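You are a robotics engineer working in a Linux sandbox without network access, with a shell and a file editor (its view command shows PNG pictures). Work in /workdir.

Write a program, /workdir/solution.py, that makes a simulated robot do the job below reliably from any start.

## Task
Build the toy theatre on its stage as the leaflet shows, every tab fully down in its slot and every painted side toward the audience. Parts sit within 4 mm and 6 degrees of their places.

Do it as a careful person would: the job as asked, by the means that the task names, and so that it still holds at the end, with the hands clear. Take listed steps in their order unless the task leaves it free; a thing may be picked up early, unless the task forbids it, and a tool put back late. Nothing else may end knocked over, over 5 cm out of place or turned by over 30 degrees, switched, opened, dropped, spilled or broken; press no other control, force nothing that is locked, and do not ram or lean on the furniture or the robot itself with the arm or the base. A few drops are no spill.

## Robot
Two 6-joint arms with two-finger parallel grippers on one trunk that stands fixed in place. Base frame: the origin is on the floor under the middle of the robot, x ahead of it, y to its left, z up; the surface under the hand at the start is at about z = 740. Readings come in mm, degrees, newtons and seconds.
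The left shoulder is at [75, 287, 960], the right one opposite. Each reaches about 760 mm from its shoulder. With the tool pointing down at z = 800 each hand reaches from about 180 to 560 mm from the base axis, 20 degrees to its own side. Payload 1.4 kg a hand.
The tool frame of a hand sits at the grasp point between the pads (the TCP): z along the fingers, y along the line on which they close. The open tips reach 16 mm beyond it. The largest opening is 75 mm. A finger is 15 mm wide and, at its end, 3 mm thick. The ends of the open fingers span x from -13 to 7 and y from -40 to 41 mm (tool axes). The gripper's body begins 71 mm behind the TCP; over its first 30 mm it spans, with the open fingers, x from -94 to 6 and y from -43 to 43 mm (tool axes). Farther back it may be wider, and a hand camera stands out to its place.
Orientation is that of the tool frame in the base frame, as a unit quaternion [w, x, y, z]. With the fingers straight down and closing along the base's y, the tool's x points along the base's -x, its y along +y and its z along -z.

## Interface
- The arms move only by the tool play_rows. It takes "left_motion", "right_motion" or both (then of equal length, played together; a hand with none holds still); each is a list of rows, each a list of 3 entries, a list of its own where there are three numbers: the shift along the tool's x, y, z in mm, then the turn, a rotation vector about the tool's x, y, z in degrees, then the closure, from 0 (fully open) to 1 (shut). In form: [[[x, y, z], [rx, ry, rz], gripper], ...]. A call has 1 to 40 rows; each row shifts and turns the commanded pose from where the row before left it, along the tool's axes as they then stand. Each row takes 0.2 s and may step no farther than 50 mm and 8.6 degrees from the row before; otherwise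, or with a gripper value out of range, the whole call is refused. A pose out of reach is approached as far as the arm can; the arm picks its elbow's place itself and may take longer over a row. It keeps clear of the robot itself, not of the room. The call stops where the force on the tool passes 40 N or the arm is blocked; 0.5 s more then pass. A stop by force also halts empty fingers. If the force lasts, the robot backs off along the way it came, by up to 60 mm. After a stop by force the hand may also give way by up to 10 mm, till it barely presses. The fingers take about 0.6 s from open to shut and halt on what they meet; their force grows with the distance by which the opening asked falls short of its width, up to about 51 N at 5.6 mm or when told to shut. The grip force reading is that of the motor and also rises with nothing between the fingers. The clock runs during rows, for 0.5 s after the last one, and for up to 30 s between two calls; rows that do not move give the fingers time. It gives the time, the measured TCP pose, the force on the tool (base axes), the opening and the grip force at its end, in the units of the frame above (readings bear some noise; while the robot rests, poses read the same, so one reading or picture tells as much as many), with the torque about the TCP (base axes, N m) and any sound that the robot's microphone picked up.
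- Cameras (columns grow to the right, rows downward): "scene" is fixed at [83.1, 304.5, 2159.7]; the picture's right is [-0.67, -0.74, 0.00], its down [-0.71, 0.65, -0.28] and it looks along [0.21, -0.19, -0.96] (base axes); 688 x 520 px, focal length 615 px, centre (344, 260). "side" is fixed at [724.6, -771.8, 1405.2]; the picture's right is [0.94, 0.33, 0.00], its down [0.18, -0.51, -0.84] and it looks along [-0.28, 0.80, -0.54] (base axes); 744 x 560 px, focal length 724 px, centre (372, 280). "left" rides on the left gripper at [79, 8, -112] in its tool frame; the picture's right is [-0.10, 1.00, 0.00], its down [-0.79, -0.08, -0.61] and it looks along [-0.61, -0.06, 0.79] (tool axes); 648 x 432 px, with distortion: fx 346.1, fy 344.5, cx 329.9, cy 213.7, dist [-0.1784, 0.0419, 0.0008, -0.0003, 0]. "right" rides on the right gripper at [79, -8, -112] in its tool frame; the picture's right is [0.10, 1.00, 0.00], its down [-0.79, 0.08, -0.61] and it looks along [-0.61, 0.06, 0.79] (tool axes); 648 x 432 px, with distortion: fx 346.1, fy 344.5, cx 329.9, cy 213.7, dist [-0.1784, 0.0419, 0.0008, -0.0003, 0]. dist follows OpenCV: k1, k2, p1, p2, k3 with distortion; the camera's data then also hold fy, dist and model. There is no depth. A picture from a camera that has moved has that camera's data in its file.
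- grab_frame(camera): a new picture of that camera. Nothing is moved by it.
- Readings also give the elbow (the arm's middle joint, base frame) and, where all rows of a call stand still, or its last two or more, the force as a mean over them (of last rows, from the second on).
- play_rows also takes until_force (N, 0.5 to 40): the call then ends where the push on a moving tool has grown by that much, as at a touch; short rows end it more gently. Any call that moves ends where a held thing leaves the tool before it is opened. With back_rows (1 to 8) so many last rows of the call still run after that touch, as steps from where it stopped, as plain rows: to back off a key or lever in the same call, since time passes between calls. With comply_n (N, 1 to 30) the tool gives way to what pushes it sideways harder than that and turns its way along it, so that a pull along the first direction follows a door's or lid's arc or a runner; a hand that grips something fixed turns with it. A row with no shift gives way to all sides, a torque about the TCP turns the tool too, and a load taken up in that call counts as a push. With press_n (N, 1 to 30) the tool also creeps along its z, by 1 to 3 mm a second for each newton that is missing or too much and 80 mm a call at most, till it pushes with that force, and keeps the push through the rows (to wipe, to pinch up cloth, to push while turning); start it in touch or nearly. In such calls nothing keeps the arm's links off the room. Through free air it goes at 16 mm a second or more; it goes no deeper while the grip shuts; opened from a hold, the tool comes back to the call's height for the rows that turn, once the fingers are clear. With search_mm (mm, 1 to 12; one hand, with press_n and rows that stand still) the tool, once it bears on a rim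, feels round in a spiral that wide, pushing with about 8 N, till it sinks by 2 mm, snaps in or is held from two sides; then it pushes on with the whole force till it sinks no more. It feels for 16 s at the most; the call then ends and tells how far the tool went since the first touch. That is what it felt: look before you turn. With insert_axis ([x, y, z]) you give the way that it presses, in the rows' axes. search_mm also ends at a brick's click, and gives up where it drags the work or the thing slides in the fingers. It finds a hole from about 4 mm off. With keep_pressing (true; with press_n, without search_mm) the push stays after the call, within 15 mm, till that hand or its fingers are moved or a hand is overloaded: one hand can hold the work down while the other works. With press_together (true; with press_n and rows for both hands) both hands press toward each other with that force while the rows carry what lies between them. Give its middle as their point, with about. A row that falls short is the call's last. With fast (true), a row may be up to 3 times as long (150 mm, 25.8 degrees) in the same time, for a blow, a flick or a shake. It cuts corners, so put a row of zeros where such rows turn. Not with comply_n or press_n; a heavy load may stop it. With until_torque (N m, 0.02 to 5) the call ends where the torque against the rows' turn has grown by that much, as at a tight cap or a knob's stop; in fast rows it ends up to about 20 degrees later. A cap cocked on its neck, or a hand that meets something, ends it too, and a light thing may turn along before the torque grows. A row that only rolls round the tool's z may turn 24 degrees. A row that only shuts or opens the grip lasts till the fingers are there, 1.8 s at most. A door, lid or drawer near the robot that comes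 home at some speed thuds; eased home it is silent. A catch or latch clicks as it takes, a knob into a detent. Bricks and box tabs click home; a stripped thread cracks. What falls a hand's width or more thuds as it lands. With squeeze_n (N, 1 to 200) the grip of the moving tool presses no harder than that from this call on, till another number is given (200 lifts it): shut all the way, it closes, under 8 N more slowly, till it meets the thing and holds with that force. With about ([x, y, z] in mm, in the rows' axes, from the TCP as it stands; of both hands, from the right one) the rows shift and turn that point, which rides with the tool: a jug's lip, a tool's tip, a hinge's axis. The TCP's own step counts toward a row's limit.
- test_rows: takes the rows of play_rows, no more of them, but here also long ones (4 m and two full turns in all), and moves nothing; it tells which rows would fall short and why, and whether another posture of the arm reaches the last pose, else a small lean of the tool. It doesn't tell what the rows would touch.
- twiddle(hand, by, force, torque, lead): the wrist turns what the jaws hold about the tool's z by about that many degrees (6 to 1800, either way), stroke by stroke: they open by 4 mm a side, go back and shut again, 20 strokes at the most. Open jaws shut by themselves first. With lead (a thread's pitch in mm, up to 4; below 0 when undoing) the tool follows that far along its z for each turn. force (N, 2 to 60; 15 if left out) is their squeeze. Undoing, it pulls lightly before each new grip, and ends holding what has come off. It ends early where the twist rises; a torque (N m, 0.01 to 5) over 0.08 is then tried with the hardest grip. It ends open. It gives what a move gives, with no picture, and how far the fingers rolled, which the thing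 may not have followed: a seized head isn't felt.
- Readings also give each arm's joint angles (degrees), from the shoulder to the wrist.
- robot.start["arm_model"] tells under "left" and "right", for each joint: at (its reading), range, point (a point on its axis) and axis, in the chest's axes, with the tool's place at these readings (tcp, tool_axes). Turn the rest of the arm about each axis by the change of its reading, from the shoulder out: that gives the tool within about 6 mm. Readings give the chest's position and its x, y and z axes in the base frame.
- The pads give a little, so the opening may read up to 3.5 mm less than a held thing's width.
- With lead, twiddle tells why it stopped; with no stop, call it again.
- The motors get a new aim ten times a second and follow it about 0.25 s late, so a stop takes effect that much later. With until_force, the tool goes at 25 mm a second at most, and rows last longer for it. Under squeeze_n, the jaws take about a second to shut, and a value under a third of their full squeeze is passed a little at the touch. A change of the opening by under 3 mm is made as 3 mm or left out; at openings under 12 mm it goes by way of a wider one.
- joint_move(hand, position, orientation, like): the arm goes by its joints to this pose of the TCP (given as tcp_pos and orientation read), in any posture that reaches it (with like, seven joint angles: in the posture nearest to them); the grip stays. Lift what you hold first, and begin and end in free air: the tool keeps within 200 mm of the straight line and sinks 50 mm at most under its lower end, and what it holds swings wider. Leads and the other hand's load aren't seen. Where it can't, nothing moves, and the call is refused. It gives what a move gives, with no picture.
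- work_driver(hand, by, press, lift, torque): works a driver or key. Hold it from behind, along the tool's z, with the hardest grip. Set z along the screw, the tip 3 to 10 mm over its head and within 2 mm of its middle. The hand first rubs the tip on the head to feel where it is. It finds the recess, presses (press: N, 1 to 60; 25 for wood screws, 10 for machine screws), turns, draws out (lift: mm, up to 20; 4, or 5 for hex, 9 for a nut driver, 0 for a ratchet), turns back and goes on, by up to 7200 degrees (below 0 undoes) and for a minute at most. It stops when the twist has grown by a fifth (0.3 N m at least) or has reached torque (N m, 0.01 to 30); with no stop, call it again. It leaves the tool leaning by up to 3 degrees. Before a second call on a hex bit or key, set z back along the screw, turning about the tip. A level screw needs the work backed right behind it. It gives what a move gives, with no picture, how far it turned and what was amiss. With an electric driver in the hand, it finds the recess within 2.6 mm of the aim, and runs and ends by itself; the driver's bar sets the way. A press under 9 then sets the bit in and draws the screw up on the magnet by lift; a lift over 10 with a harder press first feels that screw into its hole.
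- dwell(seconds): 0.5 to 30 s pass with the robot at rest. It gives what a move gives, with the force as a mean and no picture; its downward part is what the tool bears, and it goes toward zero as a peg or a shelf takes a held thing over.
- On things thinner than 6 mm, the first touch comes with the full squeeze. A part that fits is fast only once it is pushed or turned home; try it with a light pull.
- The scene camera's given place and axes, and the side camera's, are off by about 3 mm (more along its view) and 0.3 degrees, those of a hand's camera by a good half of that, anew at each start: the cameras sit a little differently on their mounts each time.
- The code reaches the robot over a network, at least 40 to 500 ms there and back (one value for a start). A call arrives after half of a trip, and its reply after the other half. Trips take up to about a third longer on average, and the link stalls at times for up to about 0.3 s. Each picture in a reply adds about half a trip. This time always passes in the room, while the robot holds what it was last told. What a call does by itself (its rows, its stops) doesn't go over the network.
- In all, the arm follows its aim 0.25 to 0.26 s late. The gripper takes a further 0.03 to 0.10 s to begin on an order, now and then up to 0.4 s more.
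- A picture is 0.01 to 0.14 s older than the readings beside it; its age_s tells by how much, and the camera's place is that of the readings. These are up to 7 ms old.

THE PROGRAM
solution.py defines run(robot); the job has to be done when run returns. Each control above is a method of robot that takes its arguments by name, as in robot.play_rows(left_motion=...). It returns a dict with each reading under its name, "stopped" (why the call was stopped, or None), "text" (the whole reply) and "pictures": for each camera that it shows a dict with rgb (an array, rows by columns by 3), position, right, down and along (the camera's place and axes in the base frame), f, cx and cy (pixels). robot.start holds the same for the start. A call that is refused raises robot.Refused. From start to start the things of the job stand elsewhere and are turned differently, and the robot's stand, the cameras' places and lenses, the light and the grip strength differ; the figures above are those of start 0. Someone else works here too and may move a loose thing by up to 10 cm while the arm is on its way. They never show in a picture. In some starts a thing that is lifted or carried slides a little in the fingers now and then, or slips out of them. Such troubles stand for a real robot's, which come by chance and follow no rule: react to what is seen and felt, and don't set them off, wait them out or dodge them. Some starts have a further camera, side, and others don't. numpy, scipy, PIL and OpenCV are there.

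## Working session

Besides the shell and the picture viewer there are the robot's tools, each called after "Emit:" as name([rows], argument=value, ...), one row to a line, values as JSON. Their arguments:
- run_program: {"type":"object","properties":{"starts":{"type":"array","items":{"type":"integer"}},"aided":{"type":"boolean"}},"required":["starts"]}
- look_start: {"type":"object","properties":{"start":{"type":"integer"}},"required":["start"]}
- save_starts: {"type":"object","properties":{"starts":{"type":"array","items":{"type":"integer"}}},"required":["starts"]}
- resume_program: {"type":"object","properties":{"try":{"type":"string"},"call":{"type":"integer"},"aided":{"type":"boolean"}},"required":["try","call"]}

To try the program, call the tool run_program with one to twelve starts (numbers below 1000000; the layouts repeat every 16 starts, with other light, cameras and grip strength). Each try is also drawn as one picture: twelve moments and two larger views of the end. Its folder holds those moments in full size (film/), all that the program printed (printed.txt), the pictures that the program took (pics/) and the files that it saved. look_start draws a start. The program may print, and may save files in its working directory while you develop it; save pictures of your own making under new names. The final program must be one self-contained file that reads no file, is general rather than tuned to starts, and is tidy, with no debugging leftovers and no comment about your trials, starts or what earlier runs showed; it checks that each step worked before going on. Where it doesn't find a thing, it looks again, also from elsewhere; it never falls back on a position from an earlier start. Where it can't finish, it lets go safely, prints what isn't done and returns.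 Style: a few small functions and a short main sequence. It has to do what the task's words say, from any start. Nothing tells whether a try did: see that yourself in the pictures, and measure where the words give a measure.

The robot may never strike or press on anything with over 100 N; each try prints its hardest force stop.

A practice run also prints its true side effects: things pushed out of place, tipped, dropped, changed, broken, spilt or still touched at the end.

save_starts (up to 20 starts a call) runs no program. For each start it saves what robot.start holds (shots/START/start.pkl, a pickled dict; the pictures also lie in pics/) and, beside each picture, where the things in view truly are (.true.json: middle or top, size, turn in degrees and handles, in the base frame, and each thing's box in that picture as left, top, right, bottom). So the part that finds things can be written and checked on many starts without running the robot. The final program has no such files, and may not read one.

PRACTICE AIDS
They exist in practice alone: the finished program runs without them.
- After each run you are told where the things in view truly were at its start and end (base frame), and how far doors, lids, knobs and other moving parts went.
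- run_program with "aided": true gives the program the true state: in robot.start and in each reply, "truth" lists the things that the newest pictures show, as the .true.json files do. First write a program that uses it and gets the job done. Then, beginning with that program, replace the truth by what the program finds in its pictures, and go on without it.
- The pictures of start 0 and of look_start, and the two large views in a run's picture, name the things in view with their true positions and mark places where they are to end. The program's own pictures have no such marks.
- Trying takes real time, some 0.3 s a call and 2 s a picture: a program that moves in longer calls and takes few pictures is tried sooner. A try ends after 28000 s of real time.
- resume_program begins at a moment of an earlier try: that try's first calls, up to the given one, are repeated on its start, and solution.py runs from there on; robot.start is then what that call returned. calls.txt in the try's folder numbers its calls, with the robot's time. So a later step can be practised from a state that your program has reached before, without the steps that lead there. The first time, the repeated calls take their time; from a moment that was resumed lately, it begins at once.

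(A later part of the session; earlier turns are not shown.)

```bash
cd /workdir/src; cat c_vision.py d_kin.py
```

```text
# ---------------------------------------------------------------- seeing

HIDDEN = -1


def camera_pose(picture):
    u, _, v = np.linalg.svd(np.array([picture["right"], picture["down"], picture["along"]]).T)
    T = pose(picture["position"])
    T[:3, :3] = u @ v
    return T


def clip_near(corners, near=15.0):
    kept = []
    for a, b in zip(np.roll(corners, 1, 0), corners):
        if (a[2] < near) != (b[2] < near):
            kept.append(a + (b - a) * (near - a[2]) / (b[2] - a[2]))
        if b[2] >= near:
            kept.append(b)
    return np.array(kept)


class View:
    """An undistorted picture, with the pose of its camera and the robot (as spheres) at that moment."""

    def __init__(self, picture, camera, things, spheres):
        self.pose, self.things, self.spheres = camera, things, spheres
        rgb, self.f = picture["rgb"], picture["f"]
        lens = np.array(picture.get("dist", np.zeros(5)), float)
        self.size = (np.array(rgb.shape[1::-1]) * (1.3 if lens.any() else 1)).astype(int)
        self.centre = self.size / 2
        given = np.array([[self.f, 0, picture["cx"]], [0, picture.get("fy", self.f), picture["cy"]], [0, 0, 1]])
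        plain = np.array([[self.f, 0, self.centre[0]], [0, self.f, self.centre[1]], [0, 0, 1]])
        u, v = cv2.initUndistortRectifyMap(given, lens, None, plain, tuple(self.size), cv2.CV_32FC1)
        self.image = cv2.remap(rgb.astype(np.float32), u, v, cv2.INTER_CUBIC, borderMode=cv2.BORDER_REPLICATE)
        self.outside = (u < 2) | (v < 2) | (u > rgb.shape[1] - 3) | (v > rgb.shape[0] - 3)

    def project(self, local):
        return local[..., :2] / np.maximum(local[..., 2:], 1) * self.f + self.centre

    def lookup(self, table, pixels):
        u, v = np.moveaxis(np.clip(np.rint(pixels), 0, self.size - 1).astype(int), -1, 0)
        return table[v, u]

    def robot_nearness(self):
        """1 / depth of the robot in each pixel."""
        nearness = np.zeros(self.outside.shape, np.float32)
        local = apply(inv(self.pose), self.spheres[:, :3])
        for i in np.argsort(-local[:, 2]):
            radius, (u, v) = max(self.spheres[i, 3], 5), self.project(local[i])
            if local[i, 2] > max(radius, 30) and abs(u) + abs(v) < 4000:
                cv2.circle(nearness, (int(u), int(v)), int(self.f * radius / local[i, 2]), 1 / (local[i, 2] - 4), -1)
        return nearness

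    def render(self):
        """Which face of which thing each pixel should show."""
        nearness = self.robot_nearness()
        labels = np.where(nearness > 0, HIDDEN, 0).astype(np.int16)
        for index, thing in enumerate(self.things):
            T = inv(self.pose) @ thing.pose
            for corners, normal, group in thing.faces:
                corners, normal = apply(T, corners), T[:3, :3] @ normal
                if normal @ corners[0] < -1e-6 and corners[:, 2].max() > 15:
                    self.draw(corners, normal / (normal @ corners[0]), 10 * index + group + 1, labels, nearness)
        labels[self.outside] = HIDDEN
        labels[[0, -1]] = labels[:, [0, -1]] = HIDDEN
        return labels

    def draw(self, corners, plane, label, labels, nearness):
        pixels = self.project(corners if corners[:, 2].min() > 15 else clip_near(corners))
        low, high = np.clip([pixels.min(0), pixels.max(0) + 2], 0, self.size).astype(int)
        if (high > low).all():
            window = np.s_[low[1]:high[1], low[0]:high[0]]
            inside = cv2.fillPoly(np.zeros((high - low)[::-1], np.uint8), [((pixels - low) * 16).astype(np.int32)], 1, shift=4)
            u, v = [(np.arange(low[i], high[i]) - self.centre[i]) / self.f * plane[i] for i in (0, 1)]
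            near = np.clip(u + v[:, None] + plane[2], 1 / corners[:, 2].max(), 1 / max(corners[:, 2].min(), 15))
            front = (inside > 0) & (near.astype(np.float32) > nearness[window])
            labels[window][front], nearness[window][front] = label, near[front]

    def outward(self, T, samples):
        """Pixels of edge samples, and the directions in the picture that lead out of their faces."""
        pixels, ahead, inner = [self.project(apply(T, samples[:, :3] + 0.2 * step))
                                for step in (0, samples[:, 3:6], samples[:, 6:9])]
        normals = unit(ahead - pixels) @ [[0, 1], [-1, 0]]
        return pixels, normals * np.sign(((pixels - inner) * normals).sum(1))[:, None]

    def edges(self, body):
        """The clear edge samples of a body and of what stands on it, in its frame, each with a weight."""
        labels, found = self.render(), []
        for index, thing in enumerate(self.things):
            if body in (thing, thing.parent):
                T = inv(self.pose) @ thing.pose
                pixels, normals = self.outward(T, thing.samples)
                a, b, c, d = [self.lookup(labels, pixels + k * normals) for k in (-2.2, -1.0, 1.4, 2.6)]
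                clear = (b == 10 * index + thing.samples[:, 9] + 1) & (a == b) & (b != c) & (c == d) & (c != HIDDEN)
                samples = thing.samples[clear & (apply(T, thing.samples[:, :3])[:, 2] > 30)]
                S = pose() if thing is body else thing.place
                points = apply(S, samples[:, :3])
                weights = np.ones(len(points)) if thing is body else 0.3 / (1 + np.abs(points[:, 2]) / 15) ** 2
                found.append(np.c_[points, samples[:, 3:6] @ S[:3, :3].T, samples[:, 6:9] @ S[:3, :3].T, samples[:, 9], weights])
        return np.vstack(found)

    def measure(self, T, samples, reach):
        """Where the picture has an edge near each sample: pixels, normals, and whether there is one."""
        pixels, normals = self.outward(T, samples)
        across = np.arange(-reach - 1.5, reach + 1.6, 0.5)
        spots = pixels[:, None] + across[:, None] * normals[:, None]
        along = (normals @ [[0, 1], [-1, 0]])[:, None]
        profile = sum(cv2.remap(self.image, (spots + k * along).astype(np.float32), None, cv2.INTER_CUBIC) for k in (-1, 0, 1)) / 3
        step, offsets = profile[:, 3:] - profile[:, :-3], (across[3:] + across[:-3]) / 2
        strength = np.where(samples[:, 9:10] == Body.SLOT, step.sum(2) / 1.73, norm(step, axis=2))
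        best = np.clip((strength * np.exp(-0.5 * (offsets / reach) ** 2)).argmax(1), 1, len(offsets) - 2)
        a, b, c = [strength[np.arange(len(best)), best + k] for k in (-1, 0, 1)]
        offset = offsets[best] + 0.5 * np.clip(0.5 * (a - c) / np.minimum(a - 2 * b + c, -1e-3), -1, 1)
        return pixels + offset[:, None] * normals, normals, b > 4 + 0.06 * profile.mean((1, 2))

    def scores(self, body, grid, blur):
        """How well the body's edges lie on those of the picture after each of a grid of moves."""
        samples = self.edges(body)
        samples = samples[::len(samples) // 400 + 1]
        image = cv2.GaussianBlur(np.log(np.maximum(self.image, 0) + 25), (0, 0), 0.8)
        du, dv = cv2.Sobel(image, -1, 1, 0, scale=1 / 8), cv2.Sobel(image, -1, 0, 1, scale=1 / 8)
        uu, uv, vv = [(a * b).sum(2) for a, b in ((du, du), (du, dv), (dv, dv))]
        usable = ~self.outside & (self.robot_nearness() < 1 / 150)
        T = inv(self.pose) @ body.pose
        normals = self.outward(T, samples)[1]
        sectors = np.rint(np.arctan2(normals[:, 1], normals[:, 0]) / (np.pi / 8)).astype(int) % 8
        moves, scores = (T @ grid).astype(np.float32), np.zeros(len(grid))
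        for sector in np.unique(sectors):
            c, s = np.cos(sector * np.pi / 4), np.sin(sector * np.pi / 4)
            response = np.maximum(float(c) * (uu - vv) + float(2 * s) * uv, 0) / (uu + vv + 0.0015)
            response = cv2.GaussianBlur(response ** 2, (0, 0), blur)
            response = (response - cv2.blur(response, (21, 21))) * usable
            for sample in samples[sectors == sector]:
                local = moves[:, :3, :3] @ sample[:3].astype(np.float32) + moves[:, :3, 3]
                scores += self.lookup(response, self.project(local)) * np.sqrt(sample[10])
        return scores


def search(views, body, grid, blur):
    body.place = body.place @ grid[sum(view.scores(body, grid, blur) for view in views).argmax()]


class Fit:
    """Moves a body till its edges lie on those in the views; spread says how far it may be from expected."""

    def __init__(self, views, body, expected, spread):
        for reaches in ((5, 3.5), (2.5, 2, 2)):
            edges = [(view, view.edges(body)) for view in views]
            for reach in reaches:
                seen = [(view, samples, *view.measure(inv(view.pose) @ body.pose, samples, reach))
                        for view, samples in edges if len(samples)]
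                for _ in range(4):
                    self.step(body, seen, reach / 5, twist(inv(expected) @ body.place), np.array(spread, float))

    def step(self, body, seen, tolerance, off, spread):
        H, g = np.diag(spread ** -2), off / spread ** 2
        self.count, total = 0, 1e-6
        for view, samples, pixels, normals, found in seen:
            T = inv(view.pose) @ body.pose
            local = apply(T, samples[:, :3])
            misses = ((view.project(local) - pixels) * normals).sum(1)
            pull = np.c_[normals, -(normals * local[:, :2]).sum(1) / local[:, 2]] * (view.f / local[:, 2:]) @ T[:3, :3]
            J = np.c_[pull, np.radians(np.cross(samples[:, :3], pull))]
            weights = found * samples[:, 10] / (tolerance ** 2 + misses ** 2) / 4
            H, g = H + J.T * weights @ J, g + J.T @ (weights * misses)
            self.count += samples[found & (np.abs(misses) < 0.8), 10].sum()
            total += samples[:, 10].sum()
        move = -np.linalg.solve(H, g)
        body.place = body.place @ pose(move[:3], move[3:])
        self.share, self.doubt = self.count / total, np.sqrt(np.diag(inv(H)))


def find(views, body, spread, searches, needed):
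    """Fits a body to the views, from its believed place and then from the best of ever wider searches."""
    before, best = body.place, None
    for grid in [None] + searches:
        body.place = before
        if grid is not None:
            search(views, body, grid, 1.2)
        fit = Fit(views, body, body.place, spread)
        if best is None or fit.count * fit.share > 1.05 * best.count * best.share:
            best, place = fit, body.place
        if best.count > needed and best.share > (0.85 if grid is None else 0.7):
            break
    if best.count < needed or best.share < 0.55:
        body.place = before
        raise Trouble(f"the {body.name} is not seen where it should be")
    body.place = place
    return best


# ---------------------------------------------------------------- the arms' geometry

JOINTS = [0, 1, 3, 4, 5, 6]
UPPER_ARM, FOREARM, WRIST, HAND = 264.0, (-60.0, 0, 245.0), 74.0, (44.0, 0, 166.3)
OPENING = 75.0
DOWN = turn_y(180)


def links(q, side):
    """Frames of the shoulder, elbow, the three wrist joints and the tool; side is 1 (left) or -1."""
    shoulder = pose((60, 300 * side, 960), (0, 0, -side * q[0])) @ pose((20, 0, 0), (0, q[1], 0))
    elbow = shoulder @ pose((0, 0, UPPER_ARM), (0, q[2], 0))
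    pitch = elbow @ pose(FOREARM, (0, q[3], 0))
    yaw = pitch @ pose((0, 0, WRIST), (side * (90 - q[4]), 0, 0))
    return shoulder, elbow, pitch, yaw, yaw @ turn_z(-side * q[5]) @ pose(HAND)


def joints(T, side):
    """Joint angles for a tool pose, and the reach in mm that is left over."""
    R = T[:3, :3]
    wrist = T[:3, 3] - R @ HAND - (60, 300 * side, 960)
    heading = np.arctan2(wrist[1], wrist[0])
    c, s = np.cos(heading), np.sin(heading)
    R = np.array([[c, s, 0], [-s, c, 0], [0, 0, 1]]) @ R
    pitch = np.arctan2(R[0, 2], R[2, 2]) % (2 * np.pi)
    c, s = np.cos(pitch), np.sin(pitch)
    roll = np.arctan2(s * R[2, 1] - c * R[0, 1], c * R[0, 0] - s * R[2, 0])
    out, up = np.hypot(wrist[0], wrist[1]) - 20 - WRIST * s, wrist[2] - WRIST * c
    span, forearm = np.hypot(out, up), np.hypot(FOREARM[0], FOREARM[2])
    bend = np.arccos(min(1, max(-1, (span ** 2 - UPPER_ARM ** 2 - forearm ** 2) / (2 * UPPER_ARM * forearm))))
    shoulder = np.arctan2(out, up) - np.arctan2(forearm * np.sin(bend), UPPER_ARM + forearm * np.cos(bend))
    elbow = bend + np.arctan2(-FOREARM[0], FOREARM[2])
    q = [-side * heading, shoulder, elbow, pitch - shoulder - elbow, np.pi / 2 + side * np.arcsin(R[1, 2]), -side * roll]
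    return np.degrees(q), UPPER_ARM + forearm - span


def finger_points():
    """Points on the inner and outer faces of a finger whose pad lies in the plane y = 0."""
    points = []
    for z in (16, 8, 0, -9, -18, -27, -36, -45, -54):
        back = np.interp(-z, (-16, 37, 54), (-5, -55, -92))
        thick = np.interp(-z, (-16, 13, 50), (2.6, 7.6, 24.5))
        for x in np.linspace(7, back, int((7 - back) / 10) + 2):
            points += [(x, y, z, 0) for y in np.linspace(max(0, -z / 16), thick, int(thick / 12) + 2)]
    return np.array(points)


FINGER = finger_points()
HAND_BODY = np.array([(x, y, -74, 13) for x in range(-86, -5, 16) for y in (-30, -15, 0, 15, 30)] + [(-82, 0, -96, 16)]
                     + [(-44, 0, z, 30) for z in range(-105, -181, -25)] + [(x, 0, -122, 8) for x in range(-5, 70, 10)]
                     + [(86, y, -120, 16) for y in (-11, 0, 11)], float)


def moved(T, spheres):
    return np.c_[apply(T, spheres[:, :3]), spheres[:, 3]]


def hand_spheres(opening):
    finger = FINGER + (0, opening / 2, 0, 0)
    carriages = [(x, y * (opening / 2 + 14), -62, 10) for x in range(-83, 0, 16) for y in (1, -1)]
    return np.vstack([finger, finger * (1, -1, 1, 1), carriages, HAND_BODY])


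def arm_spheres(q, side, opening):
    """The arm as spheres (x, y, z, radius) in the base frame."""
    shoulder, elbow, pitch, yaw, tool = links(q, side)
    share = np.linspace(0, 1, 7)[:, None]
    limbs = [np.c_[a + share * (b - a), np.full(7, 38)] for a, b in (
        (apply(shoulder, (0, 0, 70)), elbow[:3, 3]), (apply(elbow, (-60, 0, 0)), pitch[:3, 3]))]
    motor = np.array([(-50, 0, WRIST, 32), (-72, 0, WRIST, 34), (-45, 0, 40, 25)], float)
    return np.vstack([moved(tool, hand_spheres(opening)), moved(pitch, motor), *limbs])
```

```bash
cd /workdir/src; cat e_arm.py f_cell.py g_survey.py
```

```text
# ---------------------------------------------------------------- moving an arm

FRICTION = np.array([0.25, 0.7, 0.55, 0.35, 0.35, 0.45])   # by how much each joint trails its command


class Arm:
    """One arm. Its joint angles and poses are the true ones as far as known: readings plus offsets."""

    def __init__(self, robot, name, side):
        self.robot, self.name, self.side = robot, name, side
        self.limits = np.array(robot.start["arm_model"][name]["range"], float)[JOINTS]
        self.offsets, self.trim, self.way, self.eye = np.zeros(6), np.zeros(6), np.zeros(6), None
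        self.read(robot.start)
        self.command, self.asked, self.aim, self.landings = self.reading, self.opening, None, 0
        self.eye = inv(self.reading) @ camera_pose(robot.start["pictures"][name])

    def read(self, reply):
        """Takes the joint angles from a reply, refined by the tool's position, which is given more finely."""
        q = np.array(reply[self.name + "_joint angles"])[JOINTS]
        at = links(q, self.side)[-1][:3, 3]
        J = np.array([links(q + 0.1 * step, self.side)[-1][:3, 3] - at for step in np.eye(6)]).T / 0.1
        self.motors = q + np.linalg.pinv(J, 0.02) @ (reply[self.name + "_tcp_pos"] - at)
        self.opening = reply[self.name + "_grip_width"]
        self.adjust(self.offsets, self.eye)

    def adjust(self, offsets, eye):
        self.offsets, self.eye = offsets, eye
        self.q = self.motors + offsets
        self.pose, self.reading = links(self.q, self.side)[-1], links(self.motors, self.side)[-1]

    def spheres(self):
        return arm_spheres(self.q, self.side, self.opening)

    def solve(self, T, spare=2.0):
        """Joint angles for a tool pose, or None if it isn't within reach with so much to spare."""
        q, slack = joints(T, self.side)
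        room = np.minimum(q - self.offsets - self.limits[:, 0], self.limits[:, 1] - q + self.offsets).min()
        return q if slack > spare and room > 2 + spare / 3 and slack < 390 else None

    def need(self, T):
        q = self.solve(T, 0.5)
        if q is None:
            raise Trouble("a place is out of reach")
        return q

    def play(self, commands, **options):
        """Commands these joint angles, one to a row; returns why the arm stopped early, if it did."""
        rows, T = [], self.command
        for q in commands:
            goal = links(np.clip(q - self.offsets, self.limits[:, 0] + 0.5, self.limits[:, 1] - 0.5), self.side)[-1]
            move = twist(inv(T) @ goal)
            count = int(max(norm(move[:3]) / 48, norm(move[3:]) / 8.3)) + 1
            for left in range(count, 0, -1):
                step = twist(inv(T) @ goal) / left
                rows.append([step[:3].tolist(), step[3:].tolist(), float(np.clip(1 - self.asked / OPENING, 0, 1))])
                T = T @ pose(step[:3], step[3:])
        for first in range(0, len(rows), 40):
            reply = self.robot.play_rows(**{self.name + "_motion": rows[first:first + 40]}, **options)
            self.read(reply)
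            reason = reply["stopped"] or next((key for key in reply if "out of reach" in key), None)
            if reason:
                self.command = self.reading
                return reason
        self.command = T

    def follow(self, path, **options):
        """Runs along joint angles, commanding each joint ahead by its friction."""
        commands, previous = [], self.q
        for q in path:
            self.way = np.clip(self.way + (q - previous) / 0.15, -1, 1)
            commands.append(q + self.way * FRICTION)
            previous = q
        return self.play(commands, **options)

    def line(self, start, end, step):
        """Joint angles along a straight line between tool poses."""
        move = twist(inv(start) @ end)
        count = int(max(norm(move[:3]), 4 * norm(move[3:])) / step) + 1
        return [self.need(start @ pose(move[:3] * i / count, move[3:] * i / count)) for i in range(1, count + 1)]

    def glide(self, T, step=8):
        return self.follow(self.line(self.pose, T, step))

    def settle(self, T):
        """Comes down on a pose with every joint sliding, so that friction leaves an error that can be learnt."""
        q, above = self.need(T), self.need(raised(T, 10))
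        again = self.aim is not None and norm(self.aim[0][:3, 3] - T[:3, 3]) < 25
        self.landings = self.landings + 1 if again else 0
        self.trim = self.trim if again else self.trim / 2
        self.way = self.aim[1] if again else np.where(np.abs(q - above) > 0.05, np.sign(q - above), 1)
        lead = FRICTION + self.trim
        self.play([above + self.way * (self.trim - FRICTION - 0.5)] * 3 + [
            above + (q - above) * t + self.way * (lead - max(0, 0.5 - 0.8 * t)) for t in (0.25, 0.5, 0.75, 1)])
        self.trim = np.clip(self.trim - self.way * (self.q - q) / min(1.2 + self.landings, 3.5), -1.5, 1.5)
        self.aim = T, self.way, np.where(np.abs(q - above) > 0.3, FRICTION + self.trim, lead)

    def sink(self, depth):
        """Goes on down from where the arm last settled."""
        T, way, lead = self.aim
        self.aim = raised(T, -depth), way, lead
        return self.play([q + way * lead for q in self.line(T, self.aim[0], 3.5)])

    def grip(self, opening):
        self.asked = opening
        row = [[0, 0, 0], [0, 0, 0], float(np.clip(1 - opening / OPENING, 0, 1))]
        self.read(self.robot.play_rows(**{self.name + "_motion": [row] * 3}))


# ---------------------------------------------------------------- both arms among the things

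BOARD_SPREAD = (5, 5, 5, 1, 1, 1.5)
BOARD_SEARCHES = [pose_grid((6, 6, 5, 0, 0, 0), (1, 1, 1, 1, 1, 1)), pose_grid((16, 16, 4, 0, 0, 3), (2, 2, 4, 1, 1, 1)),
                  pose_grid((50, 50, 0, 0, 0, 8), (2, 2, 1, 1, 1, 2))]


def eye_pose(position, target, roll):
    """A hand camera's pose that shows the target in the part of the picture that the fingers leave free."""
    along = unit(np.subtract(target, position))
    right = unit(np.cross((0, 0, 1), along))
    T = pose(position)
    T[:3, :3] = np.c_[right, np.cross(along, right), along]
    return T @ turn_z(roll) @ turn_x(-17)


class Cell:
    """The robot and the kit: looking, and getting about without touching anything."""

    def __init__(self, robot):
        self.robot, self.kit = robot, Kit()
        self.arms = {1: Arm(robot, "left", 1), -1: Arm(robot, "right", -1)}

    def view(self, arm=None):
        name = arm.name if arm else "scene"
        picture = self.robot.grab_frame(camera=name)["pictures"][name]
        spheres = np.vstack([each.spheres() for each in self.arms.values()])
        return View(picture, arm.pose @ arm.eye if arm else camera_pose(picture), self.kit.things, spheres)

    def locate(self, view, thing):
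        """Finds a board anew in a view, near where it was."""
        thing.place = levelled(thing.place, thing.first[2, 3])
        return find([view], thing, BOARD_SPREAD, BOARD_SEARCHES, 40)

    def anchor(self, view, thing):
        """Corrects the view's own pose by a board that it shows."""
        known = thing.place
        self.locate(view, thing)
        view.pose, view.spheres = known @ inv(thing.place) @ view.pose, moved(known @ inv(thing.place), view.spheres)
        thing.place = known

    def held(self, arm):
        return next((thing for thing in self.kit.things if thing.parent is arm), None)

    def bulk(self, arm, q, opening, load=True):
        """The arm in this posture, with what it holds, as spheres."""
        spheres, part = arm_spheres(q, arm.side, opening), self.held(arm)
        if part and load:
            points = apply(links(q, arm.side)[-1] @ part.place, part.samples[::len(part.samples) // 80 + 1, :3])
            spheres = np.vstack([spheres, np.c_[points, np.zeros(len(points))]])
        return spheres

    def gap(self, spheres, without):
        return min(thing.distance(spheres) for thing in self.kit.things + self.kit.room if thing is not without)

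    def apart(self, arm, spheres):
        """How far these spheres of one arm are from the other arm."""
        other = self.arms[-arm.side]
        own, other = [each[(each[:, 3] > 0) | (np.arange(len(each)) % 4 == 0)]
                      for each in (spheres, self.bulk(other, other.q, other.opening))]
        return (cdist(own[:, :3], other[:, :3]) - own[:, 3:] - other[:, 3]).min()

    def clearance(self, arm, q, opening, load=True):
        spheres = self.bulk(arm, q, opening, load)
        return min(40, self.gap(spheres, self.held(arm)), self.apart(arm, spheres) - 15)

    def lifts(self, arm, T, opening):
        """Free ways straight up from a tool pose, as lists of joint angles."""
        ways, way = [], []
        for height in range(0, 181, 15):
            q = arm.solve(raised(T, height), 0.5)
            if q is None or height and self.clearance(arm, q, opening, load=False) < 1:
                break
            way = way + [q]
            ways.append(way)
        return ways[:3] + ways[3:-1:2] + ways[3:][-1:]

    def route(self, arm, T, opening):
        """A way to a tool pose: straight up, across by the joints, perhaps with one turn, and straight down."""
        def stretch(a, b):
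            count = int(np.abs(b - a) @ (8, 8, 7, 4, 3, 2) / 22) + 1
            return [a + (b - a) * i / count for i in range(1, count + 1)]

        def room(a, b, least):
            key = (a.tobytes(), b.tobytes())
            if key not in known:
                known[key] = 40
                for q in [a] + stretch(a, b):
                    known[key] = min(known[key], self.clearance(arm, q, opening))
                    if known[key] < least:
                        break
            return known[key]

        known, ways = {}, []
        ups, downs = self.lifts(arm, arm.pose, opening) or [[arm.q]], self.lifts(arm, T, opening)
        middle = links((arm.q + arm.need(T)) / 2, arm.side)[-1]
        middle[:3, 3] = (arm.pose[:3, 3] + T[:3, 3]) / 2
        turns = [arm.solve(pose((-back, 0, up)) @ middle) for back in (0, 60, 130, 200) for up in (30, 90, 160, 230)]
        for up, down in itertools.product(ups, downs):
            for turn in [[]] + [[q] for q in turns + [arm.need(home(arm.side))] if q is not None]:
                corners = [up[-1], *turn, down[-1]]
                length = np.abs(np.diff(corners, axis=0)).sum() + 4 * (len(up) + len(down) + len(turn))
                ways.append((length, up, corners, down))
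        best, path = 6, None
        for _, up, corners, down in sorted(ways, key=lambda way: way[0]):
            if all(room(a, a, best) > best for a in corners) and all(room(a, b, best) > best for a, b in zip(corners, corners[1:])):
                best = min(room(a, b, best) for a, b in zip(corners, corners[1:])) + 3
                path = up[1:] + sum([stretch(a, b) for a, b in zip(corners, corners[1:])], []) + down[-2::-1]
                if best > 24:
                    break
        return path

    def travel(self, arm, T, opening=None):
        """Takes an arm to a tool pose; an idle other arm makes room where it has to."""
        other = self.arms[-arm.side]
        arm.asked = arm.asked if opening is None else opening
        width = max(arm.asked, arm.opening)
        if not self.held(other) and self.apart(arm, self.bulk(arm, arm.need(T), width)) < 60:
            self.withdraw(other)
        path = self.route(arm, T, width)
        if path is None and not self.held(other) and self.withdraw(other):
            path = self.route(arm, T, width)
        self.go(arm, path)

    def go(self, arm, path):
        stop = arm.follow(path + path[-1:]) if path else "there is no free way"
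        if stop:
            raise Trouble(stop)

    def withdraw(self, arm):
        """Takes an arm home; tells whether it had to move."""
        away = norm(arm.pose[:3, 3] - home(arm.side)[:3, 3]) > 40
        if away:
            self.go(arm, self.route(arm, home(arm.side), arm.opening))
        return away


def home(side):
    return pose((270, 400 * side, 1020), (0, -10, 0)) @ DOWN


# ---------------------------------------------------------------- finding the kit, and the arms' own errors

# x, y, z of the tool over the stage's middle, and its sideways tilt, pitch and roll
SURVEY = [(-70, 60, 210, 0, -10, 0), (-50, 70, 190, 10, 0, -90), (-20, 20, 150, 40, 0, -90), (-90, 40, 110, 5, 0, -90),
          (-60, -20, 150, 10, 0, 80), (-150, 110, 150, 15, -25, -20), (-110, 280, 200, 0, -5, 0),
          (-60, 330, 190, 0, 0, -90)]


def clear_view(cell):
    """Takes both hands up and out to their sides."""
    for arm in sorted(cell.arms.values(), key=lambda arm: -arm.side * arm.pose[1, 3]):
        goal = home(arm.side)
        up = [q for q in (arm.solve(raised(arm.pose, h)) for h in np.arange(0, 1020 - arm.pose[2, 3], 20)) if q is not None]
        start = up[-1] if up else arm.q
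        arm.follow(up + list(np.linspace(start, arm.need(goal), int(np.abs(start - arm.need(goal)).max() / 4) + 2)))
        x, y, z, w = Rotation.from_matrix(goal[:3, :3]).as_quat()
        arm.read(cell.robot.joint_move(hand=arm.name, position=goal[:3, 3].tolist(), orientation=[w, x, y, z]))
        arm.command = goal


def find_stage(cell):
    kit = cell.kit
    for _ in range(3):
        view = cell.view()
        kit.lay_out(pose((450, 0, STAGE_TOP)))
        search([view], kit.stage, pose_grid((170, 260, 0, 0, 0, 8), (4, 4, 1, 1, 1, 2)), 1.5)
        fit = Fit([view], kit.stage, kit.stage.place, (8, 8, 0.5, 0.1, 0.1, 3))
        if fit.share > 0.5:
            return kit.lay_out(levelled(kit.stage.place, STAGE_TOP))
    raise Trouble("the stage is not seen")


def sighting(cell, arm, thing):
    """The arm's joint readings and its camera's pose as seen from a board, or None."""
    view, known = cell.view(arm), thing.place
    pivot = inv(known) @ view.pose
    search([view], thing, pivot @ pose_grid((0, 0, 0, 9, 9, 6), (1, 1, 1, 0.5, 0.5, 1.5)) @ inv(pivot), 2)
    Fit([view], thing, thing.place, (20, 20, 20, 5, 5, 5))
    fit = Fit([view], thing, thing.place, (20, 20, 20, 5, 5, 5))
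    seen, thing.place = known @ inv(thing.place) @ view.pose, known
    return (arm, arm.motors, inv(cell.kit.stage.place) @ seen) if fit.count > 80 and fit.share > 0.7 else None


def survey_pose(cell, arm, x, y, z, tilt, pitch, roll):
    """A tool pose over the arm's own side of the kit, drawn back till it is within reach."""
    T = cell.kit.stage.place @ pose((x, y * arm.side, z)) @ turn_x(-tilt * arm.side) @ turn_y(pitch) @ turn_z(roll * arm.side)
    for back in range(0, 170, 20):
        q = arm.solve(pose((-back, 0, 0)) @ T @ DOWN, 20)
        if q is not None and cell.clearance(arm, q, 20) > 30:
            return pose((-back, 0, 0)) @ T @ DOWN


def calibrate(cell):
    """Looks at the boards from several postures, and works out the joints' offsets and the cameras' places."""
    kit, sightings = cell.kit, []
    stage, eyes = kit.stage.place, {side: arm.eye for side, arm in cell.arms.items()}

    def stage_at(x):
        return turn_z(x[4]) @ stage @ pose(x[:3], (0, 0, x[3]))

    def errors_of(arm, x):
        own = x[5:17] if arm.side > 0 else x[17:]
        return own[:6], pose(own[6:9], own[9:]) @ eyes[arm.side]

    def misfit(x):
        misses = [x / np.r_[6, 6, 4, 0.5, 2, np.tile([2.5] * 6 + [1.6] * 3 + [0.2] * 3, 2)]]
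        for arm, q, seen in sightings:
            offsets, eye = errors_of(arm, x)
            miss = twist(inv(stage_at(x) @ seen) @ links(q + offsets, arm.side)[-1] @ eye) / (1, 1, 1, 0.2, 0.2, 0.2)
            misses.append(miss / (1 + miss @ miss / 30) ** 0.25)
        return np.concatenate(misses)

    for side, arm in cell.arms.items():
        for numbers in SURVEY:
            T = survey_pose(cell, arm, *numbers)
            if T is not None:
                cell.travel(arm, T, 20)
                sightings += filter(None, [sighting(cell, arm, kit.racks[side] if numbers[1] > 200 else kit.stage)])
                found = least_squares(misfit, np.zeros(29)).x
                for each in cell.arms.values():
                    each.adjust(*errors_of(each, found))
                kit.lay_out(stage_at(found))
        if sum(each is arm for each, _, _ in sightings) < 3:
            raise Trouble("a hand camera does not find the stage")
        cell.withdraw(arm)
    return found, misfit(found)
```

```bash
cd /workdir/src; cat h_plan.py i_work.py; cd ..; cat build.sh mk.py
```

```text
# ---------------------------------------------------------------- choosing grips and viewpoints

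class Stance:
    """Whether a hand fits at a part in some place, how well (cost), and how wide it may open there."""

    def __init__(self, cell, arm, part, T):
        self.cost = np.inf
        postures = [arm.solve(raised(T, height), spare) for height, spare in ((0, 8), (20, 5), (40, 1))]
        if any(q is None for q in postures):
            return
        for extra in (26, 18, 12, 7):
            self.opening = part.thickness + extra
            gap = min(cell.gap(arm_spheres(q, arm.side, self.opening), part) for q in postures)
            if gap > 1.5 + extra / 10:
                self.cost = 40 / extra + 8 / min(gap, 8) + 100 / joints(raised(T, 20), arm.side)[1]
                return


def grips(part):
    """Tool poses in the part's frame that take it by its faces, each with a cost."""
    found = []
    for (y, z), facing, tilt in itertools.product(part.pinches, part.facings, range(-80, 81, 10)):
        G = pose((0, y, z), (0, 0, facing)) @ turn_x(tilt) @ turn_z(90) @ DOWN @ pose((1, 0, -5))
        if part.distance(moved(part.pose @ G, HAND_BODY)) > 8:
            found.append((G, (tilt / 35) ** 2 + abs(y) / 25))
    return found


def best_grip(cell, part, places):
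    """The cheapest (cost, arm, grip, stances) with which one hand has the part in all these places, or None."""
    best = None
    for (G, cost), arm in itertools.product(sorted(grips(part), key=lambda grip: grip[1]), cell.arms.values()):
        if all(arm.solve(place @ G, 8) is not None for place in places) and (best is None or cost < best[0] - 6):
            stances = [Stance(cell, arm, part, place @ G) for place in places]
            cost += sum(stance.cost for stance in stances) + (places[-1] @ G)[1, 0] * -arm.side
            if cost < (best[0] if best else np.inf):
                best = cost, arm, G, stances
    return best


def free_slots(kit, part):
    for holder in (kit.stage, *kit.racks.values()):
        for slot, thickness, length in holder.slots:
            taken = any(thing.parent is holder and norm(thing.place[:2, 3] - slot[:2, 3]) < 10 for thing in kit.things)
            if thickness == part.tab[0] and length >= part.tab[1] and not taken:
                yield holder, slot


def next_place(cell, part):
    """The part's goal, or a free slot on the way to it from which the other hand or another grip can go on."""
    goal = part.goal[0].pose @ part.goal[1]
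    direct = best_grip(cell, part, [part.pose, goal])
    options = [(direct[0], part.goal, direct)] if direct else []
    if not direct or direct[0] > 16:
        for holder, slot in free_slots(cell.kit, part):
            first = best_grip(cell, part, [part.pose, holder.pose @ slot])
            second = first and best_grip(cell, part, [holder.pose @ slot, goal])
            if second:
                options.append((first[0] + second[0] + (holder is not cell.kit.stage) * 8, (holder, slot), first))
    if not options:
        raise Trouble("no grip reaches both its place and its goal")
    return min(options, key=lambda option: option[0])[1:]


def viewpoints(arm, target):
    """Tool poses from which an arm's camera looks at a point from the front and from the arm's own side."""
    for distance, azimuth, elevation in itertools.product((210, 270, 340, 420), (-40, -15, 10, 30, 50, 65, 85), (15, 30, 45)):
        way = apply(turn_z(-azimuth * arm.side) @ turn_y(elevation), (-distance, 0, 0))
        for roll in (0, 35 * arm.side, -35 * arm.side):
            T = eye_pose(target + way, target, roll) @ inv(arm.eye)
            if arm.solve(T, 10) is not None:
                yield T
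                break


def take_post(cell, watcher, part, base):
    """Takes the idle hand to where its camera sees the held part and the board under it, if it doesn't yet."""
    def worth(T):
        view.pose = T @ watcher.eye
        view.spheres = np.vstack([arm_spheres(watcher.need(T), watcher.side, watcher.opening), part.parent.spheres()])
        own, ground = view.edges(part), view.edges(base)
        low = own[own[:, 2] < part.low[2] + 45]
        upright = np.abs(low[:, 5]) > 0.5
        way = apply(inv(part.pose), view.pose[:3, 3])
        seen = min(upright.sum() / 12, (~upright).sum() / 4, ground[:, 10].sum() / 120, 1)
        return seen * min(1, 270 / norm(way)) * min(1, 1.4 * abs(unit(way)[0]))

    view = View(cell.robot.start["pictures"][watcher.name], pose(), cell.kit.things, None)
    if watcher.solve(watcher.pose, 0.5) is not None and worth(watcher.pose) > 0.8:
        return
    posts = [T for T in viewpoints(watcher, apply(part.pose, (0, 0, 10)))
             if cell.clearance(watcher, watcher.need(T), watcher.opening) > 30]
    ranked = sorted(posts, key=lambda T: np.abs(watcher.need(T) - watcher.q).sum() / 3000 - worth(T))
    paths = (cell.route(watcher, T, watcher.opening) for T in ranked[:6])
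    cell.go(watcher, next(filter(None, paths), None))


# ---------------------------------------------------------------- taking and setting parts

IN_HAND = (1.5, 5, 5, 3, 1, 1.5)
IN_SLOT = (1.5, 2, 2, 1.5, 3, 1.5)
PART_SEARCHES = [pose_grid((2, 6, 6, 3, 0, 0), (1, 1, 1, 1.5, 1, 1)), pose_grid((0, 21, 21, 20, 0, 0), (1, 1.5, 1.5, 2, 1, 1))]


def find_part(views, part, spread):
    return find(views, part, spread, PART_SEARCHES, 12)


def pick(cell, arm, part, G, opening):
    def tool(height):
        return raised(part.pose, height) @ G

    heights = [h for h in range(20, 141, 10) if arm.solve(tool(h), 3) is not None]
    hover = next((h for h in heights if part.distance(moved(tool(h), hand_spheres(0))) > 10), heights[-1])
    cell.travel(arm, tool(hover), opening)
    cell.locate(cell.view(arm), part.parent)
    arm.glide(tool(12))
    arm.settle(tool(0))
    arm.grip(0)
    _, y, z, roll, _, _ = twist(G @ inv(arm.pose) @ part.pose)
    part.put(arm, inv(G) @ pose((0, y, z), (roll, 0, 0)))
    arm.glide(raised(arm.pose, TAB + 12), 4)


def watch(cell, arm, part, holder):
    """Measures a held part and the board under it with the cameras of both hands."""
    own, other = cell.view(arm), cell.view(cell.arms[-arm.side])
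    cell.locate(own, holder)
    cell.anchor(other, holder)
    find_part([own, other], part, IN_HAND)


def tab_error(part, holder, slot):
    """How far the ends of the part's tab lie beside its slot, and how high the part is above its seat."""
    ends = np.array([(0, part.tab[1] / 2, -TAB), (0, -part.tab[1] / 2, -TAB)])
    off = apply(inv(holder.pose @ slot) @ part.pose, ends) - ends
    return np.abs(off[:, :2]).max(), off[:, 2].mean()


def insert(cell, arm, part, holder, slot):
    def tool(height):
        return raised(holder.pose @ slot, height) @ inv(part.place)

    cell.travel(arm, tool(TAB + 22))
    take_post(cell, cell.arms[-arm.side], part, holder)
    arm.settle(tool(TAB + 12))
    watch(cell, arm, part, holder)
    for attempt in range(6):
        for _ in range(3):
            arm.settle(tool(TAB + 4))
            if tab_error(part, holder, slot)[0] < 0.8:
                break
        watch(cell, arm, part, holder)
        miss, height = tab_error(part, holder, slot)
        if miss < 0.9 + 0.1 * attempt:
            arm.sink(height - TAB + 6)
            watch(cell, arm, part, holder)
            height = tab_error(part, holder, slot)[1]
            if height < TAB - 2:
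                return arm.sink(height + 0.5)
            arm.glide(raised(arm.pose, 12), 4)
    raise Trouble("its tab does not go into the slot")


def release(cell, arm, part, holder, slot, opening):
    arm.grip(opening)
    part.put(holder, slot)
    heights = [h for h in range(20, 141, 10) if arm.solve(raised(arm.pose, h), 1) is not None]
    clear = next((h for h in heights if part.distance(moved(raised(arm.pose, h), hand_spheres(0))) > 15), heights[-1])
    arm.glide(raised(arm.pose, clear), 6)
    own, other = cell.view(arm), cell.view(cell.arms[-arm.side])
    cell.locate(own, holder)
    cell.anchor(other, holder)
    find_part([own, other], part, IN_SLOT)
    return twist(inv(slot) @ part.place)


def set_part(cell, part):
    for _ in range(3):
        (holder, slot), (_, arm, G, (taking, leaving)) = next_place(cell, part)
        pick(cell, arm, part, G, taking.opening)
        insert(cell, arm, part, holder, slot)
        release(cell, arm, part, holder, slot, leaving.opening)
        if slot is part.goal[1]:
            return


#!/bin/sh
# usage: build.sh tail.py
cat src/[a-y]_*.py > core.py
[ -n "$1" ] && cat core.py "$1" > solution.py
exit 0
"""mk.py tail [state.pkl]: builds solution.py, with a saved state embedded for resume_program"""
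import sys,base64,subprocess
s=open('dbgtail.py').read()
if len(sys.argv)>2:
    s+='STATE=%r\n'%base64.b64encode(open(sys.argv[2],'rb').read()).decode()
    s+='''def resumed(robot):
    st=pickle.loads(base64.b64decode(STATE)); r=Counter(robot,st['call']); r.start=dict(robot.start); r.start.update(START)
    r.start['pictures']={k:dict(v,rgb=np.zeros((432,648,3),'u1')) for k,v in START['pictures'].items()}
    cell=Cell(r); restore(cell,st); D['cell']=cell; return cell
'''
    import pickle,json,glob,os,numpy as np
    d=os.path.dirname(sys.argv[2]); st=pickle.load(open('shots/%d/start.pkl'%(int(d.split('start')[1])%16),'rb'))
    keep={k:v for k,v in st.items() if k.startswith(('left_','right_','arm_model'))}
    keep['pictures']={n:{k:v for k,v in st['pictures'][n].items() if k!='rgb'} for n in ('left','right')}
    s+='START=pickle.loads(base64.b64decode(%r))\n'%base64.b64encode(pickle.dumps(keep)).decode()
open('tail.py','w').write(s+open(sys.argv[1]).read()); subprocess.run(['./build.sh','tail.py'])
```

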